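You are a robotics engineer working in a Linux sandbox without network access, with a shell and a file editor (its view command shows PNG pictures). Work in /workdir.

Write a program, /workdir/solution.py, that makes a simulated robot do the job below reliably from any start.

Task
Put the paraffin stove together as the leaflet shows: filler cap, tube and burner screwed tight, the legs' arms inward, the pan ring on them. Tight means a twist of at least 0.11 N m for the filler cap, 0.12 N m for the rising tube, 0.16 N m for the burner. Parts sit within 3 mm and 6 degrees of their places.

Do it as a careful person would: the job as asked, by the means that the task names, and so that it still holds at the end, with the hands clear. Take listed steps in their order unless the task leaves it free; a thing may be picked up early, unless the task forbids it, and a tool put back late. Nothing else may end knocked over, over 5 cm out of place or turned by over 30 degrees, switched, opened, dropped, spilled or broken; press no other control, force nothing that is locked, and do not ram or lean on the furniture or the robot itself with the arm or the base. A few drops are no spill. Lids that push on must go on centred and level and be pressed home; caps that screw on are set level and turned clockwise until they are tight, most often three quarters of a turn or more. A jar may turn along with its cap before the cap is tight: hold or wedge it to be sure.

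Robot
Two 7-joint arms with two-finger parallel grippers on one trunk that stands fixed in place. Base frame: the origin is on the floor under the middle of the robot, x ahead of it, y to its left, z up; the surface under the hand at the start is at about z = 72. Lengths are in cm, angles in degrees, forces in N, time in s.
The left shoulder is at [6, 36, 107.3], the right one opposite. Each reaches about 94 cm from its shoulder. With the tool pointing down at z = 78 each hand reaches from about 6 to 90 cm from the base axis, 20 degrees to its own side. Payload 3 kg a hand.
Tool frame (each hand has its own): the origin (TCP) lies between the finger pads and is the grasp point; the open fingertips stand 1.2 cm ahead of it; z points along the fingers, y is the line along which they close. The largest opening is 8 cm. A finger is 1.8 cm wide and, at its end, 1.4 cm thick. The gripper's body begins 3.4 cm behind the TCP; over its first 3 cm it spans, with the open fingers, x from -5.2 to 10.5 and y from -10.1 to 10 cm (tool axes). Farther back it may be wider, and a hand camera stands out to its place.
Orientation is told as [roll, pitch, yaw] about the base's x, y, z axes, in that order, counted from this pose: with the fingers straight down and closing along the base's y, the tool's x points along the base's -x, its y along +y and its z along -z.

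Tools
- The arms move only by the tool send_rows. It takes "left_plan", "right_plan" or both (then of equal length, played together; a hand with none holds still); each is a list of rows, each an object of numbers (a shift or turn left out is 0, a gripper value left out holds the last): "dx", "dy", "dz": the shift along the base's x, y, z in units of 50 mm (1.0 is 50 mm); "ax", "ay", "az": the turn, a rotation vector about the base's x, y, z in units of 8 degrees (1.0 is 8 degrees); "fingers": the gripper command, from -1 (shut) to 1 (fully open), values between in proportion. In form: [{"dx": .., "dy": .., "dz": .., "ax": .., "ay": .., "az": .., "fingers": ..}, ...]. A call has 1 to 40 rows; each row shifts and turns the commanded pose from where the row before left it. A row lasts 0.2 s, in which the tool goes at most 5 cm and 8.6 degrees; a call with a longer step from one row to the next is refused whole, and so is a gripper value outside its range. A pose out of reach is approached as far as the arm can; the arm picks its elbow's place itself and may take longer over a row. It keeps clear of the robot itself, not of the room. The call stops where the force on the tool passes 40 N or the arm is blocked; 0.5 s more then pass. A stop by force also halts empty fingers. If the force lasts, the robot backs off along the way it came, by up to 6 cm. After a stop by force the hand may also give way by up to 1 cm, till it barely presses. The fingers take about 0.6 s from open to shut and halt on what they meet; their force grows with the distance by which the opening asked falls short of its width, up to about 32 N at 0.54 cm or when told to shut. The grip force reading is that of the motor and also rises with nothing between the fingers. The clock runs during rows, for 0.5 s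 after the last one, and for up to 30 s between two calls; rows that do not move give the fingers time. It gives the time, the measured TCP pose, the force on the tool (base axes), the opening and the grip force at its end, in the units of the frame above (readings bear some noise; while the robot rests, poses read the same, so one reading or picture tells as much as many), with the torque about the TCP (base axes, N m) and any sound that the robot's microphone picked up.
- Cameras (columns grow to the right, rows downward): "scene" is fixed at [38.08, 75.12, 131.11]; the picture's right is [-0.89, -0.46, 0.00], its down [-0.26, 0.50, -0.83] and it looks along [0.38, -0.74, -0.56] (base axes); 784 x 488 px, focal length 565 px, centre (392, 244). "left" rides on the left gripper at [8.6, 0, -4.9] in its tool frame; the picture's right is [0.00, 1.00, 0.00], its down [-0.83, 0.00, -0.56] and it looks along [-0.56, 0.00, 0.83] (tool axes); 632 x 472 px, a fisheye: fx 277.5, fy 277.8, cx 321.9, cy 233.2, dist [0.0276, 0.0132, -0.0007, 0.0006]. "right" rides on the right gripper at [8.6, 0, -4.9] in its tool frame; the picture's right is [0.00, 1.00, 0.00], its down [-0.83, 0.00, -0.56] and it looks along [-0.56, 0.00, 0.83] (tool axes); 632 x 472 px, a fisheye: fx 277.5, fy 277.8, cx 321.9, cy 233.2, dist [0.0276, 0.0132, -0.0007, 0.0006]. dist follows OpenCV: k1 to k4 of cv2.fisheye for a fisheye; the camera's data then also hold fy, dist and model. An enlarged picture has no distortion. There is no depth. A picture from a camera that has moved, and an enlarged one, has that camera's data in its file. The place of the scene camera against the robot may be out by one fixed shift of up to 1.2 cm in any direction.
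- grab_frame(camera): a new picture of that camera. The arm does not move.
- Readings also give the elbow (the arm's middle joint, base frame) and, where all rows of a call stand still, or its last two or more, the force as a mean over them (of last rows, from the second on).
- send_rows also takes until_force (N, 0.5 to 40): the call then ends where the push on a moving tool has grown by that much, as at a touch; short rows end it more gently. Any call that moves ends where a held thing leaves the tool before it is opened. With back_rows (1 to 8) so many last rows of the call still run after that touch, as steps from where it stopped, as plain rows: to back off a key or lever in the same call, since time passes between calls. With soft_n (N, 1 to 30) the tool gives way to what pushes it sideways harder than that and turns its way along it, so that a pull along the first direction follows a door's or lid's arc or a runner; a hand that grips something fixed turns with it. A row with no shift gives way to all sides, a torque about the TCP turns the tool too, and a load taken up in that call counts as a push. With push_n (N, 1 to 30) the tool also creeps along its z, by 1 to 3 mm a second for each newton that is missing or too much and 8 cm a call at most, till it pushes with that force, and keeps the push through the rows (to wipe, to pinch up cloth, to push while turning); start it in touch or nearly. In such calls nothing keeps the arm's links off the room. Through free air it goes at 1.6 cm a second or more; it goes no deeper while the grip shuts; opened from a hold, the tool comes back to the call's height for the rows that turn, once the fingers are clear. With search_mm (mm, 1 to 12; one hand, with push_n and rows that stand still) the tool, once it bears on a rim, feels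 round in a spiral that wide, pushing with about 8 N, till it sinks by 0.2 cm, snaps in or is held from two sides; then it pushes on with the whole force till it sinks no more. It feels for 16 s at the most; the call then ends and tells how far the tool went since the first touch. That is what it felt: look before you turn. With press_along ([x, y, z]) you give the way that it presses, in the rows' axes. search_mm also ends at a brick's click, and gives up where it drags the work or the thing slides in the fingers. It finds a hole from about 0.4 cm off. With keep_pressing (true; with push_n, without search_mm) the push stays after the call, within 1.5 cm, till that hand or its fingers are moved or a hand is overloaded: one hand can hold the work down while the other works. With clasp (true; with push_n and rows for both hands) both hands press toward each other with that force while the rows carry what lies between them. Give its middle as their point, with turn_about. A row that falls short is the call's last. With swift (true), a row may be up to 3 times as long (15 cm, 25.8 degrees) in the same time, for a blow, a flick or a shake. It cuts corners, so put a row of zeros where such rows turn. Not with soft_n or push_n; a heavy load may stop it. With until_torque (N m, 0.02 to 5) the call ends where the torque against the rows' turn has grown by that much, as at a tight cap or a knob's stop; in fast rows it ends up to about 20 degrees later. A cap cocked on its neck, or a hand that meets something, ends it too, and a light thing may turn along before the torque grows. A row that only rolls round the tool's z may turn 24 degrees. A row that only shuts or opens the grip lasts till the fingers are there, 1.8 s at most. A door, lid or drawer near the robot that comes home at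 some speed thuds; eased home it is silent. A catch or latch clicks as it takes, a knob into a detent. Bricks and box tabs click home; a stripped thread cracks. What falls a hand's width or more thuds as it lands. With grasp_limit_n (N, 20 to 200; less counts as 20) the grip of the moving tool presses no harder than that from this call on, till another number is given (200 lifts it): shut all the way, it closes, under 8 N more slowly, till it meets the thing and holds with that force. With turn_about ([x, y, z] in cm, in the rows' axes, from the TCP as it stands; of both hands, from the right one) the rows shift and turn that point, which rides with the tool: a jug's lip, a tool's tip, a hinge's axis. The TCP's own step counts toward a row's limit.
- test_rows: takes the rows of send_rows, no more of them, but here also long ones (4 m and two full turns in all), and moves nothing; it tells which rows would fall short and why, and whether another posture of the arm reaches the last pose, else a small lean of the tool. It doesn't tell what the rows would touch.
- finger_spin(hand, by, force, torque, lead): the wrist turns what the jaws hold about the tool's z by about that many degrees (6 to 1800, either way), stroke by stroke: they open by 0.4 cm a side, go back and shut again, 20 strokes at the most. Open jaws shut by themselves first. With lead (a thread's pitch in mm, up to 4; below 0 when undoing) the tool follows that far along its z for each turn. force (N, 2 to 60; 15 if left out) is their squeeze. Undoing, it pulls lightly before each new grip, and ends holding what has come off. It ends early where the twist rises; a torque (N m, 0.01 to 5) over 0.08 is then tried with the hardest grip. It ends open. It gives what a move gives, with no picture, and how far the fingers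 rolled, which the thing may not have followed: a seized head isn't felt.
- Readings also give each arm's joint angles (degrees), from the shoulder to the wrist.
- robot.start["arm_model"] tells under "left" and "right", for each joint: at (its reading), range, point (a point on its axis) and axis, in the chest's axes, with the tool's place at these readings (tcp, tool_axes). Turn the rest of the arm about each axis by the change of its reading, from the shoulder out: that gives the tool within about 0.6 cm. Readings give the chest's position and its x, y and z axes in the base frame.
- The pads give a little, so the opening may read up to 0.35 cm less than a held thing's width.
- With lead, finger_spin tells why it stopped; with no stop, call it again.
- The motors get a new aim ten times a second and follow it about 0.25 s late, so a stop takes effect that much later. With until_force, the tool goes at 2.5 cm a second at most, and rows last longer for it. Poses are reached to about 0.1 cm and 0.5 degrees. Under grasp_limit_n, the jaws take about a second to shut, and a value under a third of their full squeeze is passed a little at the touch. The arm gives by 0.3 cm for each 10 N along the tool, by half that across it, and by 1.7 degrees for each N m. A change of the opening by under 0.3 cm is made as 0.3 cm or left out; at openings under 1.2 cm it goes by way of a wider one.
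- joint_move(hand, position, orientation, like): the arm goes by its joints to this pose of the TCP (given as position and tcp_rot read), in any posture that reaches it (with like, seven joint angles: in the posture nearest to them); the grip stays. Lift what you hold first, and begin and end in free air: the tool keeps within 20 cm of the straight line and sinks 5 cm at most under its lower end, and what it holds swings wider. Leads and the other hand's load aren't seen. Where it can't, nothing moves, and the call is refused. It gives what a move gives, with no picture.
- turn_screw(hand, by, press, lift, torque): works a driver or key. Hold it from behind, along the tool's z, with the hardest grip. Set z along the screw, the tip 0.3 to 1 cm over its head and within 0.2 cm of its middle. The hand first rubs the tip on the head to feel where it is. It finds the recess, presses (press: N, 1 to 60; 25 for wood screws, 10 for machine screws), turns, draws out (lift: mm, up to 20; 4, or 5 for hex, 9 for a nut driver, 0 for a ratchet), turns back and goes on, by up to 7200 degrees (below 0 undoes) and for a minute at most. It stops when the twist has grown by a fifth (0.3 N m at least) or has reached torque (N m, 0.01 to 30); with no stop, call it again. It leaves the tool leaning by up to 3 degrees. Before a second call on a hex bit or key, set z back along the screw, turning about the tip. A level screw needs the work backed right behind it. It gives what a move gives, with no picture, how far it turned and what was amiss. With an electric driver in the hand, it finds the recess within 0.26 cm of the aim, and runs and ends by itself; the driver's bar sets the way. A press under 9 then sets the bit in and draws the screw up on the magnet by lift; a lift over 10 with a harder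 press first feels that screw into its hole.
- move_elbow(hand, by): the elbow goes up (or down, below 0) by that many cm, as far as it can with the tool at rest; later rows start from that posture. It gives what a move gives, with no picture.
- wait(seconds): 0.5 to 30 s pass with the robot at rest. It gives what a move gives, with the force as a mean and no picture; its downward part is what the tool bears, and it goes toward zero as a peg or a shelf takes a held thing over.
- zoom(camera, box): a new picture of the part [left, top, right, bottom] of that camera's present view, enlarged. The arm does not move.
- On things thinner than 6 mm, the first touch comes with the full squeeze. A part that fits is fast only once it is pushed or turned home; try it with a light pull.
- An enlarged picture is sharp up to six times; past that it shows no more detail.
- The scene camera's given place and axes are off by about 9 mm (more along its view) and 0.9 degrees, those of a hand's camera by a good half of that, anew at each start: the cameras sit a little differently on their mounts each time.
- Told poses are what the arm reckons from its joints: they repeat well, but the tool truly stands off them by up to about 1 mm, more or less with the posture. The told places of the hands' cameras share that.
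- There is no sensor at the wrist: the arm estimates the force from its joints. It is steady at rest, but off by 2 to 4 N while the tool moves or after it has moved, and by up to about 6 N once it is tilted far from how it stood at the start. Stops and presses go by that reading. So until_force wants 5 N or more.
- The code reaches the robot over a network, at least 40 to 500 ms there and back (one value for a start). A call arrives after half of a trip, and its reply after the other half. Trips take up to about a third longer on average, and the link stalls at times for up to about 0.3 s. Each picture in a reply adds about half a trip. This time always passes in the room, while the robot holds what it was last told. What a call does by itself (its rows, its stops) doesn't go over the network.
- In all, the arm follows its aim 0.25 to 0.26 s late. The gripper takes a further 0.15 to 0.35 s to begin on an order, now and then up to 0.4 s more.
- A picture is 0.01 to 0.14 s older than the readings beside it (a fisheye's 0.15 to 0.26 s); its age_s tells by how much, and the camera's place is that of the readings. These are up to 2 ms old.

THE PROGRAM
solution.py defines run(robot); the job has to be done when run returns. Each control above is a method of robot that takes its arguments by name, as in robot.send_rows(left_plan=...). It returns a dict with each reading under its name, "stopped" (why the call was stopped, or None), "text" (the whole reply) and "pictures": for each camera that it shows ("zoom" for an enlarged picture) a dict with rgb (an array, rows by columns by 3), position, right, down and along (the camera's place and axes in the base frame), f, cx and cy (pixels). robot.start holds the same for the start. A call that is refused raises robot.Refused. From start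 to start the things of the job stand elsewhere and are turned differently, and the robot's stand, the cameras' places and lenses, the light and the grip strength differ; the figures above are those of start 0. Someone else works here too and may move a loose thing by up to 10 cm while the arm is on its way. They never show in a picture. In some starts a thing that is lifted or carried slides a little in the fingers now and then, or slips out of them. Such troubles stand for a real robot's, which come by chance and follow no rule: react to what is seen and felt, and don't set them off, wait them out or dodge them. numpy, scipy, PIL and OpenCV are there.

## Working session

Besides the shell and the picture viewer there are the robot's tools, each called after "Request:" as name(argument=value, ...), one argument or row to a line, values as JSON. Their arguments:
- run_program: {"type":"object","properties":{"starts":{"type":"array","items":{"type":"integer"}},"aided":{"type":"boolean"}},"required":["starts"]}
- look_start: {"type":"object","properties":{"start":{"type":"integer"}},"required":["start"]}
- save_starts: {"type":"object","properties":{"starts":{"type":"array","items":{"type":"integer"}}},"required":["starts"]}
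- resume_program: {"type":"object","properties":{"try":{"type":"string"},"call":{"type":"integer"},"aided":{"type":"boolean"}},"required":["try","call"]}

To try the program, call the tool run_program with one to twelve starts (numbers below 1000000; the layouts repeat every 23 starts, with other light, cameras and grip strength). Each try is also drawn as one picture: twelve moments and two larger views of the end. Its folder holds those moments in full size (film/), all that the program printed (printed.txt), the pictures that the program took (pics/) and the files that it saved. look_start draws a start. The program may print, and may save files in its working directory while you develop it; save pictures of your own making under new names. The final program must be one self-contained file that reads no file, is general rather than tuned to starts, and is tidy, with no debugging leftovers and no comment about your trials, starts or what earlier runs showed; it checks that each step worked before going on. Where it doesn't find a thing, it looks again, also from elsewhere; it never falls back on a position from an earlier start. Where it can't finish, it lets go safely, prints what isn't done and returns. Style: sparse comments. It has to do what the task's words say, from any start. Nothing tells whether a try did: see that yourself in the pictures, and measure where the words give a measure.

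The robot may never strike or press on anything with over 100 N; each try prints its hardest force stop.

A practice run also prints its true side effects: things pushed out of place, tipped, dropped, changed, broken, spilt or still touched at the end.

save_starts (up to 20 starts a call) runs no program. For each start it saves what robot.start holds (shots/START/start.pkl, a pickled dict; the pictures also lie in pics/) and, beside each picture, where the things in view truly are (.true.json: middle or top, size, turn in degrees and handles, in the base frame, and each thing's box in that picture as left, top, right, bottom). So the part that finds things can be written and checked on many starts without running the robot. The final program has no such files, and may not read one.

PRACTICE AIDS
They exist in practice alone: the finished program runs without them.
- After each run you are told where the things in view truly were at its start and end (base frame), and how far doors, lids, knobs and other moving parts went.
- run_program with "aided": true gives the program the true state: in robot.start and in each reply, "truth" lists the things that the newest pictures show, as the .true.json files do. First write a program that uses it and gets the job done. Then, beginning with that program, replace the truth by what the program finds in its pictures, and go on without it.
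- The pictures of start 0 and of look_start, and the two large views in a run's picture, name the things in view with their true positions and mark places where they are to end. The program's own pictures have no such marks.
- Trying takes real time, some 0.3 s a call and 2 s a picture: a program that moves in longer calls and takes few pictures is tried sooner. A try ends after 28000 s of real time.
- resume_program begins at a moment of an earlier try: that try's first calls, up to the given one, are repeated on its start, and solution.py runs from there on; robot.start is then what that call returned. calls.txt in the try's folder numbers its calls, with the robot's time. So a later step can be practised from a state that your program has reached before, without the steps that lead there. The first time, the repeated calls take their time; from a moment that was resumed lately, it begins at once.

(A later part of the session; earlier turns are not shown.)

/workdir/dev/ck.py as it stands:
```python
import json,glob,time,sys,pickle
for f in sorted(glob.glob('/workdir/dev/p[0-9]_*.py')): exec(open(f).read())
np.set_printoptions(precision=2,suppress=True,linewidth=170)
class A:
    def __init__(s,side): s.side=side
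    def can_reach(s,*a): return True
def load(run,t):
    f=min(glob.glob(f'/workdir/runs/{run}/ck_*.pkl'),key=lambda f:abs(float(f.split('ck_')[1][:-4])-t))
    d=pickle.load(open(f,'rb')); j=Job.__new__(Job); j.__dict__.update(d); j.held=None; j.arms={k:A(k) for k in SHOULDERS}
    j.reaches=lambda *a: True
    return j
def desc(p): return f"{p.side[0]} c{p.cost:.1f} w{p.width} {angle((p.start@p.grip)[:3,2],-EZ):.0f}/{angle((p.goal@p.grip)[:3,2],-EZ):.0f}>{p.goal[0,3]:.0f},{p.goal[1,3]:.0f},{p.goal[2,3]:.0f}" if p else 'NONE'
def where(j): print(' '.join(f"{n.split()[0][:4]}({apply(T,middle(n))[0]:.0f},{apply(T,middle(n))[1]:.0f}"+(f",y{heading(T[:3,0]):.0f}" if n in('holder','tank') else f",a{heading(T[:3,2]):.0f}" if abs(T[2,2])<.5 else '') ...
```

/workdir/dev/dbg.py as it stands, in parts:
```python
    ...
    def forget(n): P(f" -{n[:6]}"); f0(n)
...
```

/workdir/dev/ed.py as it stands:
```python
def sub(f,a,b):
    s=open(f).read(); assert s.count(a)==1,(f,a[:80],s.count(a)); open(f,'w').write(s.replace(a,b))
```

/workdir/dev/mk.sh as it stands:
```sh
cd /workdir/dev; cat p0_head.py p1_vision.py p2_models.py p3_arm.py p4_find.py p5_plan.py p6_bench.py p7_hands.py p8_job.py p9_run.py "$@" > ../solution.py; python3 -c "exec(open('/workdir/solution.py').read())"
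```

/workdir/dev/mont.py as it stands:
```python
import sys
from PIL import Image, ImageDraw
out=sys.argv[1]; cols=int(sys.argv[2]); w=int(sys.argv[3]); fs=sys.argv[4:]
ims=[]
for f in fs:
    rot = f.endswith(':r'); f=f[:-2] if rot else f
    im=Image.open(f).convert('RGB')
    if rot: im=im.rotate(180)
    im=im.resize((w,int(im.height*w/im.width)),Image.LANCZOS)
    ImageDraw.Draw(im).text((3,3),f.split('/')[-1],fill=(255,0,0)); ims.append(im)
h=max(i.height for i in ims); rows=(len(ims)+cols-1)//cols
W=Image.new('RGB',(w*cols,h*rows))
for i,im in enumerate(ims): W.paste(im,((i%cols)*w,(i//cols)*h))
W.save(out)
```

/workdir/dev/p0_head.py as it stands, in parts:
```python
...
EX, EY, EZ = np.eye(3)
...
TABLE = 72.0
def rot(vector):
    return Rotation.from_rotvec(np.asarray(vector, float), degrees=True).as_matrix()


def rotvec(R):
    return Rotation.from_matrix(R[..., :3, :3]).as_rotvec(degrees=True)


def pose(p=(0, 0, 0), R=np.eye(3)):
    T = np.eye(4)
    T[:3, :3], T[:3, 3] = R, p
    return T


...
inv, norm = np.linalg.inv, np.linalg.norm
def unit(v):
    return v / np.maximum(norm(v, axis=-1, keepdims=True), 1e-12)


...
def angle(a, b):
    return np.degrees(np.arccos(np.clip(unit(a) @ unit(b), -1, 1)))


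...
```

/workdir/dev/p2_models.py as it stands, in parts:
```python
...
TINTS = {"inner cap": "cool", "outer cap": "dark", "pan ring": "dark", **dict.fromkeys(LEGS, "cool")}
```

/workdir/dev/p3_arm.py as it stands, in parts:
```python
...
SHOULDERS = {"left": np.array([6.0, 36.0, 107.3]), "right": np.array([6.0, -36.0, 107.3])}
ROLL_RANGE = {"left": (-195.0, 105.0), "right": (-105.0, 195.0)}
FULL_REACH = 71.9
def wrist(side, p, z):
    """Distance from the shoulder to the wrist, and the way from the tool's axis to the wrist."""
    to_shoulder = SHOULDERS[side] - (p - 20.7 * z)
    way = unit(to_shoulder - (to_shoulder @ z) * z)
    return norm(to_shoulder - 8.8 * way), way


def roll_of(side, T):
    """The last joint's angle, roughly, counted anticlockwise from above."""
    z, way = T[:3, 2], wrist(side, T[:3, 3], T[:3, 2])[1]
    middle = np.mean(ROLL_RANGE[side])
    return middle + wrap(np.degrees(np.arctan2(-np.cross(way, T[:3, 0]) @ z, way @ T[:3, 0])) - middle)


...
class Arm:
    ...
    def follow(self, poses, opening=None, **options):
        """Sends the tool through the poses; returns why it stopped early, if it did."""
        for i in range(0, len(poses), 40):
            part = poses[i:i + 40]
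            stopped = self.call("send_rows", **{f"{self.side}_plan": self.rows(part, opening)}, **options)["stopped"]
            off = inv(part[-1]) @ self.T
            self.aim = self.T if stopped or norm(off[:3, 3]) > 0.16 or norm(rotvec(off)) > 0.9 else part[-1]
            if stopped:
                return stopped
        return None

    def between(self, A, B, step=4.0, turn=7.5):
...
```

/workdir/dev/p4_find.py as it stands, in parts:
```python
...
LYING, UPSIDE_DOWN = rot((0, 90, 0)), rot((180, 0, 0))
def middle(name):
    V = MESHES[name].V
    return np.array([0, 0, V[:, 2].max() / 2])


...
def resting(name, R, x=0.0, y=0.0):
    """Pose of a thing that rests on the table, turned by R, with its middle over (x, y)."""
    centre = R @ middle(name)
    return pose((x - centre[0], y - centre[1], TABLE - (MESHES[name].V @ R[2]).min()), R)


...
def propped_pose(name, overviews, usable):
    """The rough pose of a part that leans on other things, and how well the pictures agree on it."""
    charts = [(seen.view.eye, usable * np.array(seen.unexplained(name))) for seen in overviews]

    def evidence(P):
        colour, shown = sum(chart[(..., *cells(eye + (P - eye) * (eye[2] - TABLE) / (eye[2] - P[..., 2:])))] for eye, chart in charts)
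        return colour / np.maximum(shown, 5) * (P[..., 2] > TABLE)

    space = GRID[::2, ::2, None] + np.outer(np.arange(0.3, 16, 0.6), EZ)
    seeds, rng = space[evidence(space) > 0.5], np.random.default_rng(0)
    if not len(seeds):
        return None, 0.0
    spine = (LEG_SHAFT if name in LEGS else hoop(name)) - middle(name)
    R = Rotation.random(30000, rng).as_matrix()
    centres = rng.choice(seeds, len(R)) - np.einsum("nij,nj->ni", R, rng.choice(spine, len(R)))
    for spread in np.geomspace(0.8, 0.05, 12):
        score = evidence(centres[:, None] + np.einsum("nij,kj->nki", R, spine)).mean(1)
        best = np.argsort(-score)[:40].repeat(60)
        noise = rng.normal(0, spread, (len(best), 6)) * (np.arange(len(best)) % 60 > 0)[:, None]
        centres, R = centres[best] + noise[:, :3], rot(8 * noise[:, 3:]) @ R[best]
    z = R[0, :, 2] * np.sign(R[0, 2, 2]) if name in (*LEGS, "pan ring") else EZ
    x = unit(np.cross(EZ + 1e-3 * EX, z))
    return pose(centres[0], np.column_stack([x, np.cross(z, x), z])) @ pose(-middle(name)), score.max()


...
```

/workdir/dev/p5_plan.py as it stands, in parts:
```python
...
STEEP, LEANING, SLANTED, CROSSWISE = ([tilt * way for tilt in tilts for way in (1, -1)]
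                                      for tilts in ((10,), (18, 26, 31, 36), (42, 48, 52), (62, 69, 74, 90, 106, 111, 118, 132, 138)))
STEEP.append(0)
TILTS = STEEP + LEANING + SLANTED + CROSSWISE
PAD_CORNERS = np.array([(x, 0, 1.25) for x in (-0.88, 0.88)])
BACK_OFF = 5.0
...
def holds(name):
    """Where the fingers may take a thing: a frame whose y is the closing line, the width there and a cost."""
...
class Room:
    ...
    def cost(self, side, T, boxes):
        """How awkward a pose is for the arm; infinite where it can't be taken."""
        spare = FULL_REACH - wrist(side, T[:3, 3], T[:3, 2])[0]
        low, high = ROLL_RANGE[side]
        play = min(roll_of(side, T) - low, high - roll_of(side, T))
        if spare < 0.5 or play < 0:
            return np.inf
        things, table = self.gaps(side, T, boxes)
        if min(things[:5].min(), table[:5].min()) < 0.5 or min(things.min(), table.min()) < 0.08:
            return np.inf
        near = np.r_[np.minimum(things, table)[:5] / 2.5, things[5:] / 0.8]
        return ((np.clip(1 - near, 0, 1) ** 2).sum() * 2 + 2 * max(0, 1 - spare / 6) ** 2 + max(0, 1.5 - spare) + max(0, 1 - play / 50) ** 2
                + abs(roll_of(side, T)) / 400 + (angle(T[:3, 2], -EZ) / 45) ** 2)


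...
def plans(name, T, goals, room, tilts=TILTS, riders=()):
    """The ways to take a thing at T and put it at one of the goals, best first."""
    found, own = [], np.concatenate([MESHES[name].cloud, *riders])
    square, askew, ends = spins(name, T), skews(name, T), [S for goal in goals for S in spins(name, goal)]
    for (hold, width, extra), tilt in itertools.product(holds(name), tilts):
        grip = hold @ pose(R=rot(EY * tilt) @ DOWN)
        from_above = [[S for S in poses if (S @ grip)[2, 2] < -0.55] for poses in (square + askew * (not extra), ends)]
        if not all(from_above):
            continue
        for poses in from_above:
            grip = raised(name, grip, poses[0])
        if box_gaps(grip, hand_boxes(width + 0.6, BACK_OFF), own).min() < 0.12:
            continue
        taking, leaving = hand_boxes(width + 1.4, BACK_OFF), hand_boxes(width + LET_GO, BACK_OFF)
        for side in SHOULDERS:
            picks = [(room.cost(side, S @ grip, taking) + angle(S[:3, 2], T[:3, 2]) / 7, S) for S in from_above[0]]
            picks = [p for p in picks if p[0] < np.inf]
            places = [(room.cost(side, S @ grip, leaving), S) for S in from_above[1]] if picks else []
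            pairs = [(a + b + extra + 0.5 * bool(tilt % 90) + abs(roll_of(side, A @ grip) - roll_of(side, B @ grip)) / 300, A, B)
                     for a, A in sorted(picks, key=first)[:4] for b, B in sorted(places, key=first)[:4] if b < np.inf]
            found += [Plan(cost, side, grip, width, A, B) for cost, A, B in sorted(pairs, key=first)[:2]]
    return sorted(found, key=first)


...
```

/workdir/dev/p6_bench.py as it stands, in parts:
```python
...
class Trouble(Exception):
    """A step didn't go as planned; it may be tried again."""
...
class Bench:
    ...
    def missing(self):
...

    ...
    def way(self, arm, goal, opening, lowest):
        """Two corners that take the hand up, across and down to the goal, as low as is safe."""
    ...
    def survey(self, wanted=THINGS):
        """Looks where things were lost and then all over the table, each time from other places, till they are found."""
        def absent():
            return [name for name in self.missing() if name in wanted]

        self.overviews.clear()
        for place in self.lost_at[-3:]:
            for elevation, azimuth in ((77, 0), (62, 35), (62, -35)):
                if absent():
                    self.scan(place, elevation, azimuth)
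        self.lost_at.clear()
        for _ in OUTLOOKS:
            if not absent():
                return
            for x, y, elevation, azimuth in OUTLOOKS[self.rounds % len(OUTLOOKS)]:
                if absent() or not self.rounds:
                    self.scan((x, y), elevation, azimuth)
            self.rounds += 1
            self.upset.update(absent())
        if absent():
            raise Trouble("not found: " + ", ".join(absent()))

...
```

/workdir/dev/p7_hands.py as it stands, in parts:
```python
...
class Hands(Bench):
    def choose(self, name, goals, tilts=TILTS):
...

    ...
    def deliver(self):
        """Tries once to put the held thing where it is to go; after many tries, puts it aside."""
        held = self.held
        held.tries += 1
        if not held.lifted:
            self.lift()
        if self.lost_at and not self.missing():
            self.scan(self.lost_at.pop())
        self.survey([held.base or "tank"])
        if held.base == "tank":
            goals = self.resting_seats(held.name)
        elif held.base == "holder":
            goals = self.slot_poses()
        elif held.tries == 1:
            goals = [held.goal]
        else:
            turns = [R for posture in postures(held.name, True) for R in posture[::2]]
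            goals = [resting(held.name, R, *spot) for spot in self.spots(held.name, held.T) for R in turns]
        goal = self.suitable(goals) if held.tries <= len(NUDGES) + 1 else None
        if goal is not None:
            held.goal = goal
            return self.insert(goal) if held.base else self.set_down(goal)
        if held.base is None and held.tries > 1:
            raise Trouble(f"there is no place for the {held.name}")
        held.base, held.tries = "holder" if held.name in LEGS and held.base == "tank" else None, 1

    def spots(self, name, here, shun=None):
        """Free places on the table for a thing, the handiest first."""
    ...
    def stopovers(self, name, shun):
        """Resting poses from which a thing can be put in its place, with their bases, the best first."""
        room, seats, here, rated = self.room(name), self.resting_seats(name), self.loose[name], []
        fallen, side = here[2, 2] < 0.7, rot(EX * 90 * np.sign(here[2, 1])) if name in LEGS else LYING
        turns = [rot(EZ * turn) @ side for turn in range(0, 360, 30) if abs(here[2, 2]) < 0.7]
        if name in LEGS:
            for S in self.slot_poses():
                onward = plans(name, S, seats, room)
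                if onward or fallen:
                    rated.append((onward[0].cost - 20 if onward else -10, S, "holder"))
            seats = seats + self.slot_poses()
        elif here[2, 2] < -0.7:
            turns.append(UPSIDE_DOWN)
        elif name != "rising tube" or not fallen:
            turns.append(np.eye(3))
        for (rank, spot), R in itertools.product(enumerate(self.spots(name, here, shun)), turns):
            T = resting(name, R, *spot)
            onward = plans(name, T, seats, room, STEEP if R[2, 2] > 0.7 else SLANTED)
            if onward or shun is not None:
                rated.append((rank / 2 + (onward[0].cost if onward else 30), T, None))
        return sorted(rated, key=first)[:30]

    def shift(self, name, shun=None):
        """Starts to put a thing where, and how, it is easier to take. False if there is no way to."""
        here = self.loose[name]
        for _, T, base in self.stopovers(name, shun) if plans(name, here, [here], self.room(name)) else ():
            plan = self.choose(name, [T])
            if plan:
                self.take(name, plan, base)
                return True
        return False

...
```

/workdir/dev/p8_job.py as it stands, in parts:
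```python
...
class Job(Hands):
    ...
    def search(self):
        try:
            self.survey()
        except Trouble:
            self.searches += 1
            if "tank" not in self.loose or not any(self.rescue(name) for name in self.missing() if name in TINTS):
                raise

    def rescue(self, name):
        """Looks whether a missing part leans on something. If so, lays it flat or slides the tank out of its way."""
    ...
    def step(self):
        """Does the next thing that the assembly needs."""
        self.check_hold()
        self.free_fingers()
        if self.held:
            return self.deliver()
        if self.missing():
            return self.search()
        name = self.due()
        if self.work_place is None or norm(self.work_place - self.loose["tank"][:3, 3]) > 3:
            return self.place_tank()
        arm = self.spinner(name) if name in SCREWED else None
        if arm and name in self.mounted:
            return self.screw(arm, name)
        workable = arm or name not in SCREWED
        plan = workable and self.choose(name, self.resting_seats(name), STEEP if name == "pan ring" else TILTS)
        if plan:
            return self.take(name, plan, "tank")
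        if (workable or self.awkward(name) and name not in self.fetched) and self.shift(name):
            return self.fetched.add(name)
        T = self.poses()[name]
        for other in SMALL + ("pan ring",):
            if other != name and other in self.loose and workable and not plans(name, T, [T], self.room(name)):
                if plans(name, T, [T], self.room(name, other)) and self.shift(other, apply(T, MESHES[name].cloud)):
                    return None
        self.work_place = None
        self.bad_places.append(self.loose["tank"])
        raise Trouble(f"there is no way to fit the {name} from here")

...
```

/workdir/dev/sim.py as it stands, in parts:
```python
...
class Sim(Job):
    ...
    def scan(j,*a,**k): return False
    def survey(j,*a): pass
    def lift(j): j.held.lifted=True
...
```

Request:
run_program(
  starts=[74,76,77,79],
  aided=true,
)

```text
start 74: the program ran to its end; ended at 1712 s after 913 calls; force stops 0; side effects: none; picture: runs/050_start74/film.png
truly, at the start (base frame, cm): stove tank middle [80.6, 9.8, 76.0], turned 14.0 degrees; stove leg middle [70.4, -3.3, 80.8], turned -120.0 degrees; stove leg middle [75.2, -6.0, 80.8], turned -120.0 degrees; stove leg middle [79.9, -8.8, 80.8], turned -120.0 degrees; pan ring middle [78.9, -24.2, 72.4], turned 47.0 degrees; spirit cup middle [87.3, 45.1, 72.6], turned 43.0 degrees; inner burner cap middle [85.8, 26.6, 72.6], turned -109.0 degrees; outer burner cap middle [80.3, 23.3, 72.9], turned 107.0 degrees; filler cap middle [81.2, 32.5, 72.7], turned -110.0 degrees; rising tube middle [65.4, 16.4, 73.1], turned 75.0 degrees; burner middle [75.6, 49.2, 74.0], turned -2.0 degrees; leg holder middle [74.6, -7.4, 73.8], turned -120.0 degrees
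truly, at the end (base frame, cm): stove tank middle [77.0, 5.4, 76.0], turned -33.0 degrees; stove leg middle [70.4, -3.3, 80.8], turned -120.0 degrees; stove leg middle [75.2, -6.0, 80.8], turned -120.0 degrees; stove leg middle [79.9, -8.8, 80.8], turned -120.0 degrees; pan ring middle [78.9, -24.2, 72.4], turned 47.0 degrees; spirit cup middle [76.0, 5.1, 83.0], turned -7.0 degrees; inner burner cap middle [88.8, 22.7, 72.6], turned 143.0 degrees; outer burner cap middle [78.1, 32.9, 72.9], turned 153.0 degrees; filler cap middle [73.7, 1.5, 79.9], turned 174.0 degrees; rising tube middle [76.0, 5.1, 81.4], turned -2.0 degrees; burner middle [76.0, 5.1, 84.7], turned -53.0 degrees; sheave middle [66.5, -56.5, 72.8], turned -90.0 degrees

[82] rising l c2 0/0>62,28,73 L81 H82
[127] tank l c1 0/0>69,16,72 L81
[167] filler l c0 0/0>70,12,80 L88 F40 LETGO@81,32,77 !filler TROUBLE[174] filler cap slipped out of fingers; found(81,32,t0)e(1,1,0)
[205] filler l c0 0/0>70,12,80 L88 F40 S69 H89 C86..... 7 a16r-153 -1
[410] rising l c3 0/0>63,35,73 L81 H86 d0.1/4 -rising
[456] rising l c3 38/52>71,16,80 L77 LETGO@71,16,84 !rising TROUBLE[467] rising tube slipped out of fingers; C72...... 6 a2 -0 a11 a12 -1
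[717] spirit l c2 18/18>71,16,82 L87 SOUND ['heard: thud'] LETGO@80,31,86 !spirit TROUBLE[727] spirit cup slipped out of fingers; found(80,31,t0)e(1,0,0)
[758] spirit l c0 0/0>71,16,82 L86 S77 H83 C84
[807] burner l c0 0/0>71,16,83 L84 SOUND ['heard: thud'] LETGO@76,49,86 !burner TROUBLE[815] burner slipped out of fingers; found(76,49,t0)e(1,0,0)
[844] burner l c0 0/0>71,16,83 L84 S73 H77 C80...... 10 -3 a9 a15 3
[1103] inner  l c4 18/18>71,16,86 L81 SOUND ['heard: thud'] LETGO@73,17,89 !inner  TROUBLE[1114] inner cap slipped out of fingers; found(89,23,t0)e(1,1,1) -inner 
[1128] outer  l c3 18/18>78,33,72 False found(89,23,t180)e(0,1,0)
[1163] outer  l c3 18/18>78,33,72 L92 H89 TROUBLE[1176] there is no way to fit inner cap fro;
[1205] tank l c1 0/0>70,11,72 L70 TROUBLE[1218] there is no way to fit inner cap fro;
[1242] tank l c1 0/0>73,8,72 L70 TROUBLE[1252] there is no way to fit inner cap fro;
[1277] tank l c1 0/0>69,7,72 L70 TROUBLE[1290] there is no way to fit inner cap fro;
[1317] tank l c2 0/0>76,5,72 L78 TROUBLE[1332] there is no way to fit inner cap fro;
[1356] tank l c4 31/31>80,4,72 L66 TROUBLE[1371] there is no way to fit inner cap fro;
[1398] tank l c1 0/0>74,9,72 L74 TROUBLE[1413] there is no way to fit inner cap fro;
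[1440] tank l c1 0/0>70,11,72 L74 TROUBLE[1453] there is no way to fit inner cap fro;
[1480] tank l c1 0/0>69,7,72 L73 TROUBLE[1492] there is no way to fit inner cap fro; TROUBLE[1492] there is no way to fit inner cap fro; -inner 
[1522] tank l c1 0/0>68,11,72 L74 TROUBLE[1533] there is no way to fit inner cap fro;
[1561] tank l c1 0/0>80,6,72 L73 TROUBLE[1575] there is no way to fit inner cap fro;
[1602] tank l c1 10/10>83,3,72 L73 TROUBLE[1615] there is no way to fit inner cap fro;
[1641] tank l c1 10/10>75,9,72 L74 TROUBLE[1655] there is no way to fit inner cap fro;
[1682] tank l c4 31/31>76,5,72 L67 TROUBLE[1695] there is no way to fit inner cap fro;Not done: inner cap, outer cap
TRUE

start 76: the program ran to its end; ended at 867 s after 629 calls; force stops 0; side effects: none; picture: runs/050_start76/film.png
truly, at the start (base frame, cm): stove tank middle [72.4, 8.8, 76.0], turned -27.0 degrees; stove leg middle [71.4, -7.9, 80.8], turned -78.0 degrees; stove leg middle [76.8, -6.7, 80.8], turned -78.0 degrees; stove leg middle [82.2, -5.6, 80.8], turned -78.0 degrees; pan ring middle [72.1, -25.9, 72.4], turned 118.0 degrees; spirit cup middle [69.2, 30.6, 72.6], turned 67.0 degrees; inner burner cap middle [58.9, 22.1, 72.6], turned 179.0 degrees; outer burner cap middle [81.1, 43.7, 72.9], turned -12.0 degrees; filler cap middle [72.4, 40.5, 72.7], turned 168.0 degrees; rising tube middle [76.5, 27.4, 73.1], turned 82.0 degrees; burner middle [63.3, 39.7, 74.0], turned -34.0 degrees; leg holder middle [77.3, -8.1, 73.8], turned -78.0 degrees
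truly, at the end (base frame, cm): stove tank middle [74.1, 9.1, 76.0], turned -88.0 degrees; stove leg middle [71.4, -7.9, 80.8], turned -78.0 degrees; stove leg middle [76.8, -6.7, 80.8], turned -78.0 degrees; stove leg middle [82.2, -5.6, 80.8], turned -78.0 degrees; pan ring middle [72.1, -25.9, 72.4], turned 118.0 degrees; spirit cup middle [73.3, 9.8, 83.0], turned 49.0 degrees; inner burner cap middle [73.3, 9.8, 86.6], turned -180.0 degrees; outer burner cap middle [73.2, 9.8, 86.8], turned -41.0 degrees; filler cap middle [69.0, 9.6, 79.9], turned 77.0 degrees; rising tube middle [73.3, 9.8, 81.4], turned -159.0 degrees; burner middle [73.3, 9.8, 84.7], turned -103.0 degrees; sheave middle [61.5, -56.5, 72.8], turned -90.0 degrees

[57] tank l c0 0/0>71,11,72 L76
[85] filler l c0 0/0>69,7,80 L91 F40 S75 H90 C94..... 8 a9r165 a14r165 -2
[248] rising l c4 39/52>73,10,80 L83 SOUND ['heard: thud'] LETGO@76,23,83 !rising TROUBLE[256] rising tube slipped out of fingers; found(79,29,t91)e(0,1,-1)
[284] rising l c4 39/52>73,10,80 L72 S83 H75 C75...... 11 -6 a11 a8 -2
[481] spirit l c0 0/0>73,10,82 L87 S79 H88 C89
[519] burner l c0 0/0>73,10,83 L84 SOUND ['heard: thud'] LETGO@63,40,83 !burner TROUBLE[525] burner slipped out of fingers; found(63,40,t0)e(-2,2,0)
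[549] burner l c0 0/0>73,10,83 L84 S77 H84 C82...... 9 -0 a11 a5 -5
[764] inner  l c2 0/0>73,10,86 L85 LETGO@59,22,76 !inner  TROUBLE[768] inner cap slipped out of fingers; found(59,22,t0)e(-1,2,0)
[794] inner  l c2 0/0>73,10,86 L85 S79 H91 C86
[834] outer  l c2 0/0>73,10,86 L93 S78 H76 C85The stove is assembled.
TRUE

start 77: the program ran to its end; ended at 1137 s after 721 calls; force stops 0; side effects: none; picture: runs/050_start77/film.png
truly, at the start (base frame, cm): stove tank middle [76.7, 5.7, 76.0], turned -112.0 degrees; stove leg middle [73.5, -8.1, 80.8], turned -89.0 degrees; stove leg middle [79.0, -7.9, 80.8], turned -89.0 degrees; stove leg middle [84.5, -7.8, 80.8], turned -89.0 degrees; pan ring middle [65.9, -24.6, 72.4], turned 57.0 degrees; spirit cup middle [61.6, -3.1, 72.6], turned -62.0 degrees; inner burner cap middle [78.5, 24.3, 72.6], turned -53.0 degrees; outer burner cap middle [62.0, 39.1, 72.9], turned -30.0 degrees; filler cap middle [78.8, 18.6, 72.7], turned 19.0 degrees; rising tube middle [81.8, 44.1, 73.1], turned -54.0 degrees; burner middle [61.6, 16.1, 74.0], turned -98.0 degrees; leg holder middle [79.3, -9.4, 73.8], turned -89.0 degrees; sheave middle [61.5, -61.5, 72.8], turned -90.0 degrees
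truly, at the end (base frame, cm): stove tank middle [72.8, 4.9, 76.0], turned 173.0 degrees; stove leg middle [73.5, -8.1, 80.8], turned -89.0 degrees; stove leg middle [79.0, -7.9, 80.8], turned -89.0 degrees; stove leg middle [84.5, -7.8, 80.8], turned -89.0 degrees; pan ring middle [65.9, -24.6, 72.4], turned 57.0 degrees; spirit cup middle [73.5, 5.7, 83.0], turned -78.0 degrees; inner burner cap middle [73.5, 5.6, 86.6], turned -68.0 degrees; outer burner cap middle [73.5, 5.6, 86.8], turned -58.0 degrees; filler cap middle [74.0, 9.9, 79.9], turned -26.0 degrees; rising tube middle [73.5, 5.6, 81.4], turned -8.0 degrees; burner middle [73.5, 5.6, 84.7], turned -149.0 degrees; sheave middle [61.5, -61.5, 72.8], turned -90.0 degrees

[67] tank l c1 0/0>73,7,72 L80
[99] filler l c1 0/0>69,9,80 L92 F41 LETGO@79,19,78 !filler TROUBLE[105] filler cap slipped out of fingers; found(79,19,t0)e(1,1,0)
[137] filler l c1 0/0>69,9,80 L90 F41 S80 H91 C93..... 8 a9r160 a7r161 -0
[308] rising l c1 1/0>78,48,73 L76 H62
[348] rising l c5 42/48>73,6,79 L85 LETGO@74,14,84 !rising TROUBLE[359] rising tube slipped out of fingers; found(74,18,t90)e(0,1,-1)
[390] rising l c6 38/52>73,6,79 L81 S75 H75 d0.1/4 C80...... 8 -1 a9 a3 a12 -1
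[626] spirit r c1 10/10>73,6,82 L85 S72 H82 C85 -burner
[666] burner l c0 0/0>73,6,83 False
[695] burner l c1 10/10>73,6,83 L85 SOUND ['heard: thud'] LETGO@61,6,87 !burner TROUBLE[704] burner slipped out of fingers; found(61,6,t0)e(0,1,0)
[732] burner l c1 0/0>73,6,83 L79 S68 H75 C74..... 11 9 -tank TROUBLE[930] tank isn't where it was; -4 -1 a4 a20 -6
[991] inner  l c2 0/0>74,6,86 L78 LETGO@79,24,81 !inner  TROUBLE[998] inner cap slipped out of fingers; found(79,24,t0)e(1,1,1)
[1024] inner  l c2 0/0>74,6,86 L75 S76 H80 C86
[1067] outer  l c2 0/0>74,6,86 L89 SOUND ['heard: thud'] LETGO@62,39,84 !outer  TROUBLE[1075] outer cap slipped out of fingers; found(62,44,t0)e(0,0,0)
[1100] outer  l c2 0/0>74,6,86 L90 S78 H73 C82The stove is assembled.
TRUE

start 79: the program ran to its end; ended at 1190 s after 712 calls; force stops 0; side effects: none; picture: runs/050_start79/film.png
truly, at the start (base frame, cm): stove tank middle [65.6, 0.9, 76.0], turned -82.0 degrees; stove leg middle [66.9, -16.4, 80.8], turned -98.0 degrees; stove leg middle [72.3, -17.2, 80.8], turned -98.0 degrees; stove leg middle [77.8, -18.0, 80.8], turned -98.0 degrees; pan ring middle [77.7, -34.7, 72.4], turned -21.0 degrees; spirit cup middle [88.3, 8.1, 72.6], turned 86.0 degrees; inner burner cap middle [62.3, 28.9, 72.6], turned -72.0 degrees; outer burner cap middle [88.2, 23.5, 72.9], turned 176.0 degrees; filler cap middle [68.2, 17.8, 72.7], turned -77.0 degrees; rising tube middle [79.5, -2.0, 73.1], turned 129.0 degrees; burner middle [79.5, 19.5, 74.0], turned -9.0 degrees; leg holder middle [72.4, -18.6, 73.8], turned -98.0 degrees
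truly, at the end (base frame, cm): stove tank middle [63.9, 2.0, 76.0], turned -168.0 degrees; stove leg middle [66.9, -16.4, 80.8], turned -98.0 degrees; stove leg middle [72.3, -17.2, 80.8], turned -98.0 degrees; stove leg middle [77.8, -18.0, 80.8], turned -98.0 degrees; pan ring middle [77.7, -34.7, 72.4], turned -21.0 degrees; spirit cup middle [64.4, 3.0, 83.0], turned 142.0 degrees; inner burner cap middle [64.4, 3.0, 86.6], turned -86.0 degrees; outer burner cap middle [64.4, 2.9, 86.8], turned 180.0 degrees; filler cap middle [63.5, 7.2, 79.9], turned -173.0 degrees; rising tube middle [64.4, 3.0, 81.4], turned 7.0 degrees; burner middle [64.4, 3.0, 84.7], turned -54.0 degrees

[69] tank l c0 0/0>63,1,72 L78
[102] filler l c0 0/0>59,2,80 L85 F35 S69 H89 gap0.28 TROUBLE[119] filler cap didn't go home; S70 H90 C90..... 9 a6r-5 a22x3r-5 1 TROUBLE[264] there is no way to fit rising tube f;
[301] tank r c0 0/0>63,3,72 L74
[335] rising r c10 39/52>63,3,80 L82 LETGO@67,2,87 !rising TROUBLE[346] rising tube slipped out of fingers; found(75,1,t91)e(1,-1,-1)
[391] rising l c4 1/0>70,23,73 L79 H84 d0.1/8
[436] rising l c5 40/52>63,3,80 L85 S70 H81 C83...... 10 -0 a3 a4 a7 a5 -2
[691] spirit l c6 36/36>64,3,82 L94 SOUND ['heard: thud'] LETGO@88,8,84 !spirit TROUBLE[698] spirit cup slipped out of fingers; found(89,8,t0)e(3,0,0)
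[736] spirit l c6 36/36>64,3,82 L94 S63 H79 C87
[782] burner l c0 0/0>63,3,83 L83 LETGO@80,19,81 !burner TROUBLE[789] burner slipped out of fingers; found(80,20,t0)e(3,0,0)
[816] burner l c0 0/0>63,3,83 L83 S81 H81 C82...... 10 3 a10 a7 -3
[1040] inner  l c2 0/0>64,3,86 L83 LETGO@62,29,80 !inner  TROUBLE[1046] inner cap slipped out of fingers; found(63,29,t0)e(3,0,1)
[1072] inner  l c2 0/0>64,3,86 L81 S73 H88 C88
[1116] outer  l c4 18/18>64,3,86 L87 SOUND ['heard: thud'] LETGO@84,20,89 !outer  TROUBLE[1125] outer cap slipped out of fingers; found(84,20,t0)e(3,0,0)
[1152] outer  l c3 18/18>64,3,86 L84 S70 H77 C83The stove is assembled.
TRUE
```

```bash
cd /workdir/dev; ls ../runs/050_start77/trouble*.png; python3 mont.py /tmp/m.png 2 500 ../runs/050_start77/trouble4.png ../runs/050_start79/trouble1.png; python3 - <<'E'
exec(open('ed.py').read())
sub('p5_plan.py','''STEEP.append(0)
TILTS = STEEP + LEANING + SLANTED + CROSSWISE
''','''STEEP.append(0)
TILTS = STEEP + LEANING + SLANTED + CROSSWISE + [159, -159, 180]
''')
sub('p5_plan.py','''        from_above = [[S for S in poses if (S @ grip)[2, 2] < -0.55] for poses''','''        from_above = [[S for S in poses if (S @ grip)[2, 2] < -flattest] for poses''')
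sub('p5_plan.py','''    for (hold, width, extra), tilt in itertools.product(holds(name), tilts):
''','''    flattest = 0.15 if T[2, 2] < -0.7 else 0.55
    for (hold, width, extra), tilt in itertools.product(holds(name), tilts):
''')
sub('p7_hands.py','''        elif here[2, 2] < -0.7:
            turns.append(UPSIDE_DOWN)
''','''        elif here[2, 2] < -0.7:
            return self.tumbles(name, shun)
''')
sub('p7_hands.py','''    def shift(self, name, shun=None):''','''    def tumbles(self, name, shun):
        """For a part that is upside down: poses just over the table from which it falls on its side or base."""
        room, here, rated = self.room(name), self.loose[name], []
        for rank, spot in enumerate(self.spots(name, here, shun)):
            rated.append((30 + rank, resting(name, UPSIDE_DOWN, *spot), None))
            goals = [pose((*spot, TABLE + 5.6), rot(EZ * turn) @ rot(EY * 82)) @ pose(-middle(name)) for turn in range(0, 360, 20)]
            rated += [(rank / 2 + plan.cost, plan.goal, None) for plan in plans(name, here, goals, room)[:3]]
        return sorted(rated, key=first)

    def shift(self, name, shun=None):''')
sub('p4_find.py','np.arange(0.3, 16, 0.6)','np.arange(0.3, 20, 0.6)')
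sub('p8_job.py','''        self.work_place = None
        self.bad_places.append(self.loose["tank"])
        raise''','''        if workable and not plans(name, T, [T], self.room(name, "tank", *self.mounted)):
            self.forget(name)
        else:
            self.work_place = None
            self.bad_places.append(self.loose["tank"])
        raise''')
E
cat > t16.py <<'E'
exec(open('ck.py').read())
j=load('050_start74',1176); j.propped=None; where(j); name='inner cap'; print(j.loose[name][2,2]); t0=time.time()
c=j.stopovers(name,None); print(time.time()-t0)
for r,T,_ in c[:6]: p=j.choose(name,[T]); print(round(r,1),desc(p),p and (p.goal@p.grip)[:3,2:].T, p and round(roll_of(p.side,p.goal@p.grip)))
for name in ('filler cap','spirit cup','outer cap'):
    j.mounted.pop(name,0); j.loose[name]=resting(name,UPSIDE_DOWN,66,35); c=j.stopovers(name,None); print(name,[desc(j.choose(name,[T])) for r,T,_ in c[:2]]); del j.loose[name]
E
python3 t16.py
```

```text
../runs/050_start77/trouble1.png
../runs/050_start77/trouble2.png
../runs/050_start77/trouble3.png
../runs/050_start77/trouble4.png
../runs/050_start77/trouble5.png
../runs/050_start77/trouble6.png
tank(71,16,y-51) hold(75,-7,y60) firs(79,-10) seco(74,-7) thir(70,-5) pan(79,-24) inne(89,23) oute(78,33)
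-0.9999999999999999
1.7522084712982178
7.5 l c7.5 w2.5 21/77>77,42,78 [[ 0.97  0.   -0.22]
 [77.01 42.   77.58]] 25
7.8 l c7.8 w2.5 21/77>77,42,78 [[ 0.92 -0.33 -0.22]
 [77.07 42.34 77.58]] 65
7.8 l c7.3 w2.5 21/77>68,34,78 [[ 0.97  0.   -0.22]
 [68.01 34.   77.58]] -8
8.1 l c7.6 w2.5 21/77>68,34,78 [[ 0.92 -0.33 -0.22]
 [68.07 34.34 77.58]] 51
8.4 l c7.4 w2.5 21/77>72,40,78 [[ 0.97  0.   -0.22]
 [72.01 40.   77.58]] 16
8.5 l c7.5 w2.5 21/77>72,40,78 [[ 0.92  0.33 -0.22]
 [72.07 39.66 77.58]] -52
filler cap ['l c4.6 w2.13 21/77>65,35,78', 'l c4.6 w2.13 21/77>65,35,78']
spirit cup ['l c4.8 w4.4 21/77>65,35,78', 'l c4.8 w4.4 21/77>65,35,78']
outer cap ['l c4.7 w3.6 21/77>65,35,77', 'l c4.7 w3.6 21/77>65,35,77']
```

View /tmp/m.png

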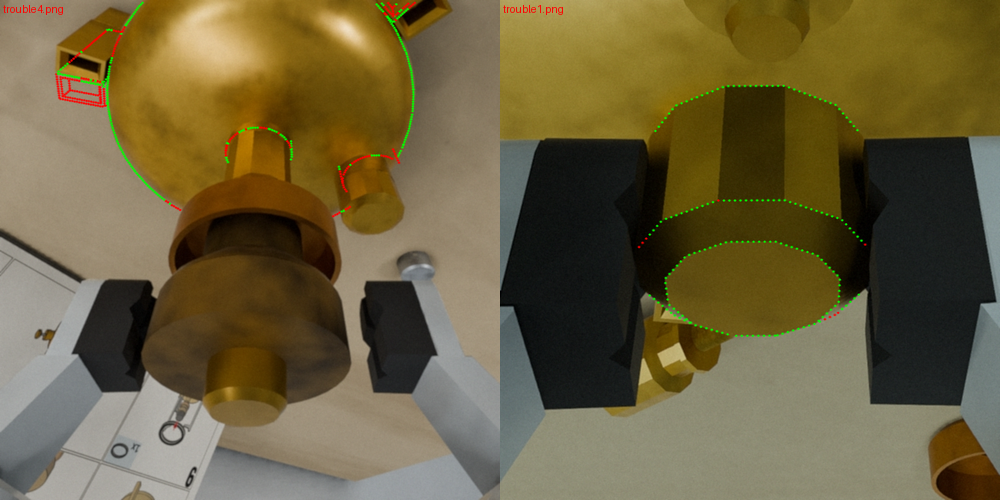

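```bash
cd /workdir/dev; ls ../runs/050_start74/ck_11*; awk '$2>1170 && $2<1180' ../runs/050_start74/calls.txt | tr '\n' ';'; sed -i "s/^DROP=.*/DROP=dict(parts=SMALL,p=0,only=True)/" e14.py; sh mk.sh dbg.py e11.py e14.py
```

```text
../runs/050_start74/ck_1102.6.pkl
../runs/050_start74/ck_1113.8.pkl
../runs/050_start74/ck_1118.7.pkl
../runs/050_start74/ck_1128.0.pkl
../runs/050_start74/ck_1132.7.pkl
../runs/050_start74/ck_1163.0.pkl
../runs/050_start74/ck_1176.4.pkl
669 1170.8 s send_rows;670 1172.9 s send_rows;671 1174.7 s send_rows;672 1176.4 s send_rows;673 1176.8 s zoom;674 1179.9 s test_rows;
```

Request:
resume_program(
  try="050_start74",
  call=673,
  aided=true,
)

```text
start 74: the program crashed; ended at 1470 s after 148 calls; force stops 0; side effects: none; picture: runs/051_start74/film.png
truly, at the start (base frame, cm): stove tank middle [80.6, 9.8, 76.0], turned 14.0 degrees; stove leg middle [70.4, -3.3, 80.8], turned -120.0 degrees; stove leg middle [75.2, -6.0, 80.8], turned -120.0 degrees; stove leg middle [79.9, -8.8, 80.8], turned -120.0 degrees; pan ring middle [78.9, -24.2, 72.4], turned 47.0 degrees; spirit cup middle [87.3, 45.1, 72.6], turned 43.0 degrees; inner burner cap middle [85.8, 26.6, 72.6], turned -109.0 degrees; outer burner cap middle [80.3, 23.3, 72.9], turned 107.0 degrees; filler cap middle [81.2, 32.5, 72.7], turned -110.0 degrees; rising tube middle [65.4, 16.4, 73.1], turned 75.0 degrees; burner middle [75.6, 49.2, 74.0], turned -2.0 degrees; leg holder middle [74.6, -7.4, 73.8], turned -120.0 degrees
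truly, at the end (base frame, cm): stove tank middle [69.1, 13.1, 76.0], turned -51.0 degrees; stove leg middle [70.4, -3.3, 80.8], turned -120.0 degrees; stove leg middle [75.2, -6.0, 80.8], turned -120.0 degrees; stove leg middle [79.9, -8.8, 80.8], turned -120.0 degrees; pan ring middle [78.9, -24.2, 72.4], turned 47.0 degrees; spirit cup middle [68.0, 13.2, 83.0], turned -25.0 degrees; inner burner cap middle [71.5, 32.1, 72.6], turned -109.0 degrees; outer burner cap middle [78.1, 32.9, 72.9], turned 153.0 degrees; filler cap middle [64.7, 10.4, 79.9], turned 157.0 degrees; rising tube middle [68.0, 13.1, 81.4], turned -20.0 degrees; burner middle [68.0, 13.1, 84.7], turned -70.0 degrees; leg holder middle [74.6, -7.4, 73.8], turned -120.0 degrees; sheave middle [66.5, -56.5, 72.8], turned -90.0 degrees
the left hand fell short

During handling of the above exception, another exception occurred:

Traceback (most recent call last):
  File "solution.py", line 2001, in propped_pose
    T,s=_pp(name,ov,us); print(f"\n propped {name} {s:.2f} n{len(ov)}",'' if T is None else f"{apply(T,middle(name)).round(1)} t{angle(T[:3,2],EZ):.0f} {err(name,T)}",end=''); return T,s
        ~~~^^^^^^^^^^^^
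  File "solution.py", line 744, in propped_pose
    seeds, rng = space[evidence(space) > 0.5], np.random.default_rng(0)
                       ~~~~~~~~^^^^^^^
  File "solution.py", line 740, in evidence
    colour, shown = sum(chart[(..., *cells(eye + (P - eye) * (eye[2] - TABLE) / (eye[2] - P[..., 2:])))] for eye, chart in charts)
    ^^^^^^^^^^^^^
TypeError: cannot unpack non-iterable int object
 TROUBLE[1465] left hand fell short;Not done: inner cap, outer cap
Traceback (most recent call last):
  File "solution.py", line 2026, in run
    a=b.arms['left']; b.travel(a,view_pose(b.loose['tank'][:3,3]+EZ*10,36,55,0),8,TABLE+24); v=a.look(b.loose['tank'][:3,3]+EZ*9,12); save('zfinal',v)
                      ~~~~~~~~^^^^^^^^^^^^^^^^^^^^^^^^^^^^^^^^^^^^^^^^^^^^^^^^^^^^^^^^^^^^^
  File "solution.py", line 1068, in travel
    self.move(arm, goal, opening, lowest)
    ~~~~~~~~~^^^^^^^^^^^^^^^^^^^^^^^^^^^^
  File "solution.py", line 1074, in move
    stopped = stopped or arm.go(B, C, opening=opening, step=3)
                         ~~~~~~^^^^^^^^^^^^^^^^^^^^^^^^^^^^^^^
  File "solution.py", line 502, in go
    return self.follow(poses, opening, **options)
           ~~~~~~~~~~~^^^^^^^^^^^^^^^^^^^^^^^^^^^
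  File "solution.py", line 1992, in follow
    s=_follow(self,poses,opening,**o)
  File "solution.py", line 470, in follow
    stopped = self.call("send_rows", **{f"{self.side}_plan": self.rows(part, opening)}, **options)["stopped"]
              ~~~~~~~~~^^^^^^^^^^^^^^^^^^^^^^^^^^^^^^^^^^^^^^^^^^^^^^^^^^^^^^^^^^^^^^^^^^^^^^^^^^^
  File "solution.py", line 452, in call
    reply = getattr(self.robot, name)(**arguments)
Refused: row 1 steps farther than a row can; nothing moved
```

```bash
cd /workdir/runs/051_start74; grep -v "^ *File\|^    \|^$\|^Trace\|^During" printed.txt | cut -c1-260 | head -24; ls film; python3 ../../dev/mont.py /tmp/m.png 3 430 $(ls film/* | tail -6)
```

```text
[1206] tank l c1 0/0>68,13,72 L71
[1243] inner  l c6 21/77>68,31,78 L75 H88 -inner  TROUBLE[1269] row 1 steps farther than a row can; ;Traceback (most recent call last):
Refused: row 1 steps farther than a row can; nothing moved
 found(73,31,t180)e(0,0,1)
[1303] inner  l c5 21/77>68,31,78 L75 H89 gap-0.15 -inner  TROUBLE[1328] cannot unpack non-iterable int objec;Traceback (most recent call last):
<run_path>.Trouble: the left hand fell short
TypeError: cannot unpack non-iterable int object
 TROUBLE[1330] cannot unpack non-iterable int objec;Traceback (most recent call last):
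<run_path>.Trouble: the left hand fell short
TypeError: cannot unpack non-iterable int object
 TROUBLE[1333] cannot unpack non-iterable int objec;Traceback (most recent call last):
<run_path>.Trouble: the left hand fell short
TypeError: cannot unpack non-iterable int object
 TROUBLE[1338] row 1 steps farther than a row can; ;Traceback (most recent call last):
Refused: row 1 steps farther than a row can; nothing moved
 found(72,31,t180)e(0,0,1)
[1373] inner  l c5 21/77>68,31,78 L69 H90 gap-0.13 -inner  TROUBLE[1398] cannot unpack non-iterable int objec;Traceback (most recent call last):
<run_path>.Trouble: the left hand fell short
TypeError: cannot unpack non-iterable int object
 TROUBLE[1403] row 1 steps farther than a row can; ;Traceback (most recent call last):
Refused: row 1 steps farther than a row can; nothing moved
 found(74,32,t180)e(0,0,1)
[1437] inner  l c5 21/77>68,32,78 L73 H91 gap-0.17 -inner  TROUBLE[1462] cannot unpack non-iterable int objec;Traceback (most recent call last):
<run_path>.Trouble: the left hand fell short
00_0s.png
01_51s.png
02_89s.png
03_151s.png
04_245s.png
05_341s.png
06_534s.png
07_696s.png
08_856s.png
09_1054s.png
10_1233s.png
11_1470s.png
```

View /tmp/m.png

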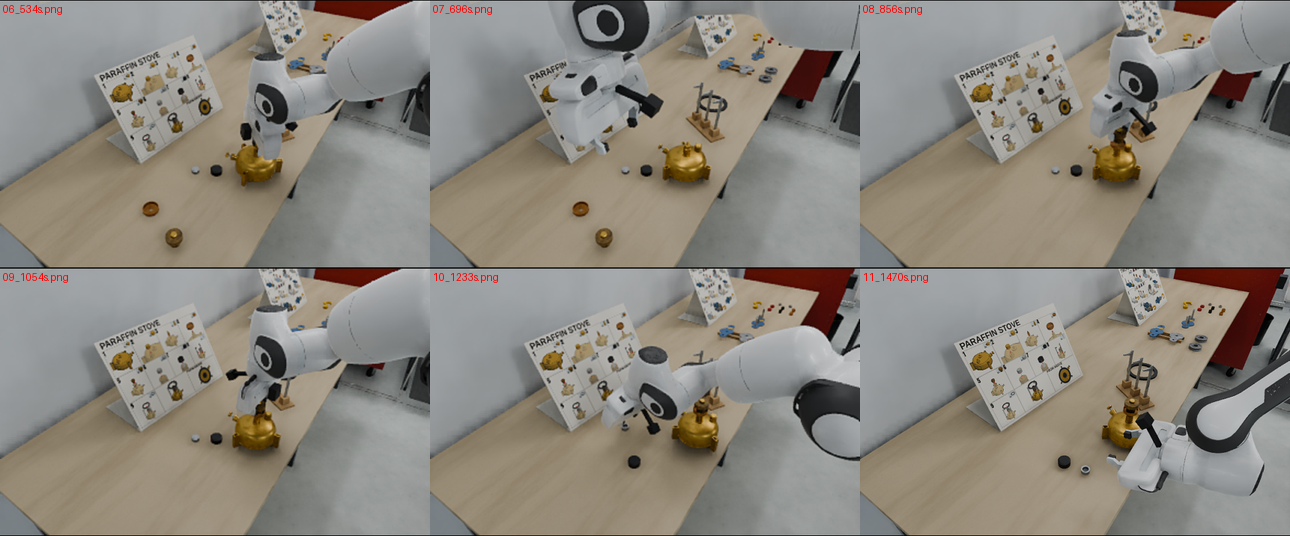

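```bash
cd /workdir/dev; python3 - <<'E'
exec(open('ed.py').read())
sub('p7_hands.py','TABLE + 5.6), rot(EZ * turn) @ rot(EY * 82))','TABLE + 3.9), rot(EZ * turn) @ rot(EY * 95))')
sub('p5_plan.py','flattest = 0.15 if','flattest = 0.4 if')
sub('p5_plan.py','''        spare = FULL_REACH - wrist(side, T[:3, 3], T[:3, 2])[0]
        low, high = ROLL_RANGE[side]
        play = min(roll_of(side, T) - low, high - roll_of(side, T))
        if spare < 0.5 or play < 0:
''','''        (length, way), back = wrist(side, T[:3, 3], T[:3, 2]), SHOULDERS[side] - T[:3, 3]
        low, high = ROLL_RANGE[side]
        spare, play = FULL_REACH - length, min(roll_of(side, T) - low, high - roll_of(side, T))
        wrist_flips = angle(back, -T[:3, 2]) < 8 or way[:2] @ unit(back[:2]) < 0.3
        if spare < 0.5 or play < 0 or wrist_flips:
''')
sub('p3_arm.py','''            if stopped:
                return stopped
        return None
''','''            if stopped or (i + 40 < len(poses) and (norm(off[:3, 3]) > 0.8 or norm(rotvec(off)) > 1)):
                return stopped or f"the {self.side} hand fell short"
        return None
''')
sub('p6_bench.py','''        """Looks where things were lost and then all over the table, each time from other places, till they are found."""''','''        """Looks where things were lost and then all over the table, each time from other places. Tells if all were found."""''')
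sub('p6_bench.py','''            if not absent():
                return
''','''            if not absent():
                break
''')
sub('p6_bench.py','''        if absent():
            raise Trouble("not found: " + ", ".join(absent()))
''','''        return not absent()
''')
sub('p7_hands.py','''        self.survey([held.base or "tank"])
''','''        if not self.survey([held.base or "tank"]):
            raise Trouble(f"the {held.base or 'tank'} isn't found")
''')
sub('p8_job.py','''        try:
            self.survey()
        except Trouble:
            self.searches += 1
            if "tank" not in self.loose or not any(self.rescue(name) for name in self.missing() if name in TINTS):
                raise
''','''        if not self.survey():
            self.searches += 1
            if "tank" not in self.loose or not any(self.rescue(name) for name in self.missing() if name in TINTS):
                raise Trouble("not found: " + ", ".join(self.missing()))
''')
sub('sim.py','def survey(j,*a): pass','def survey(j,*a): return True')
E
python3 t16.py; sh mk.sh dbg.py e11.py e14.py
```

```text
tank(71,16,y-51) hold(75,-7,y60) firs(79,-10) seco(74,-7) thir(70,-5) pan(79,-24) inne(89,23) oute(78,33)
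-0.9999999999999999
1.6768760681152344
7.2 l c7.2 w2.5 21/64>78,43,76 [[ 0.45 -0.78 -0.44]
 [77.5  42.86 76.12]] 77
7.2 l c7.2 w2.5 21/64>78,43,76 [[ 0.16 -0.89 -0.44]
 [77.83 42.98 76.12]] 70
7.4 l c6.9 w2.5 21/64>69,35,76 [[-0.16 -0.89 -0.44]
 [69.17 34.98 76.12]] 63
7.5 l c7.0 w2.5 21/64>69,35,76 [[ 0.16 -0.89 -0.44]
 [68.83 34.98 76.12]] 70
7.8 l c6.8 w2.5 21/64>73,40,76 [[ 0.69  0.58 -0.44]
 [72.24 39.36 76.12]] -83
8.0 l c7.0 w2.5 21/64>73,41,76 [[ 0.16 -0.89 -0.44]
 [72.83 40.98 76.12]] 69
filler cap ['l c4.0 w2.13 21/64>66,36,76', 'l c4.0 w2.13 21/64>66,36,76']
spirit cup ['l c4.3 w4.4 21/64>66,36,76', 'l c4.3 w4.4 21/64>66,36,76']
outer cap ['l c4.3 w3.6 21/64>66,36,76', 'l c4.3 w3.6 21/64>66,36,76']
```

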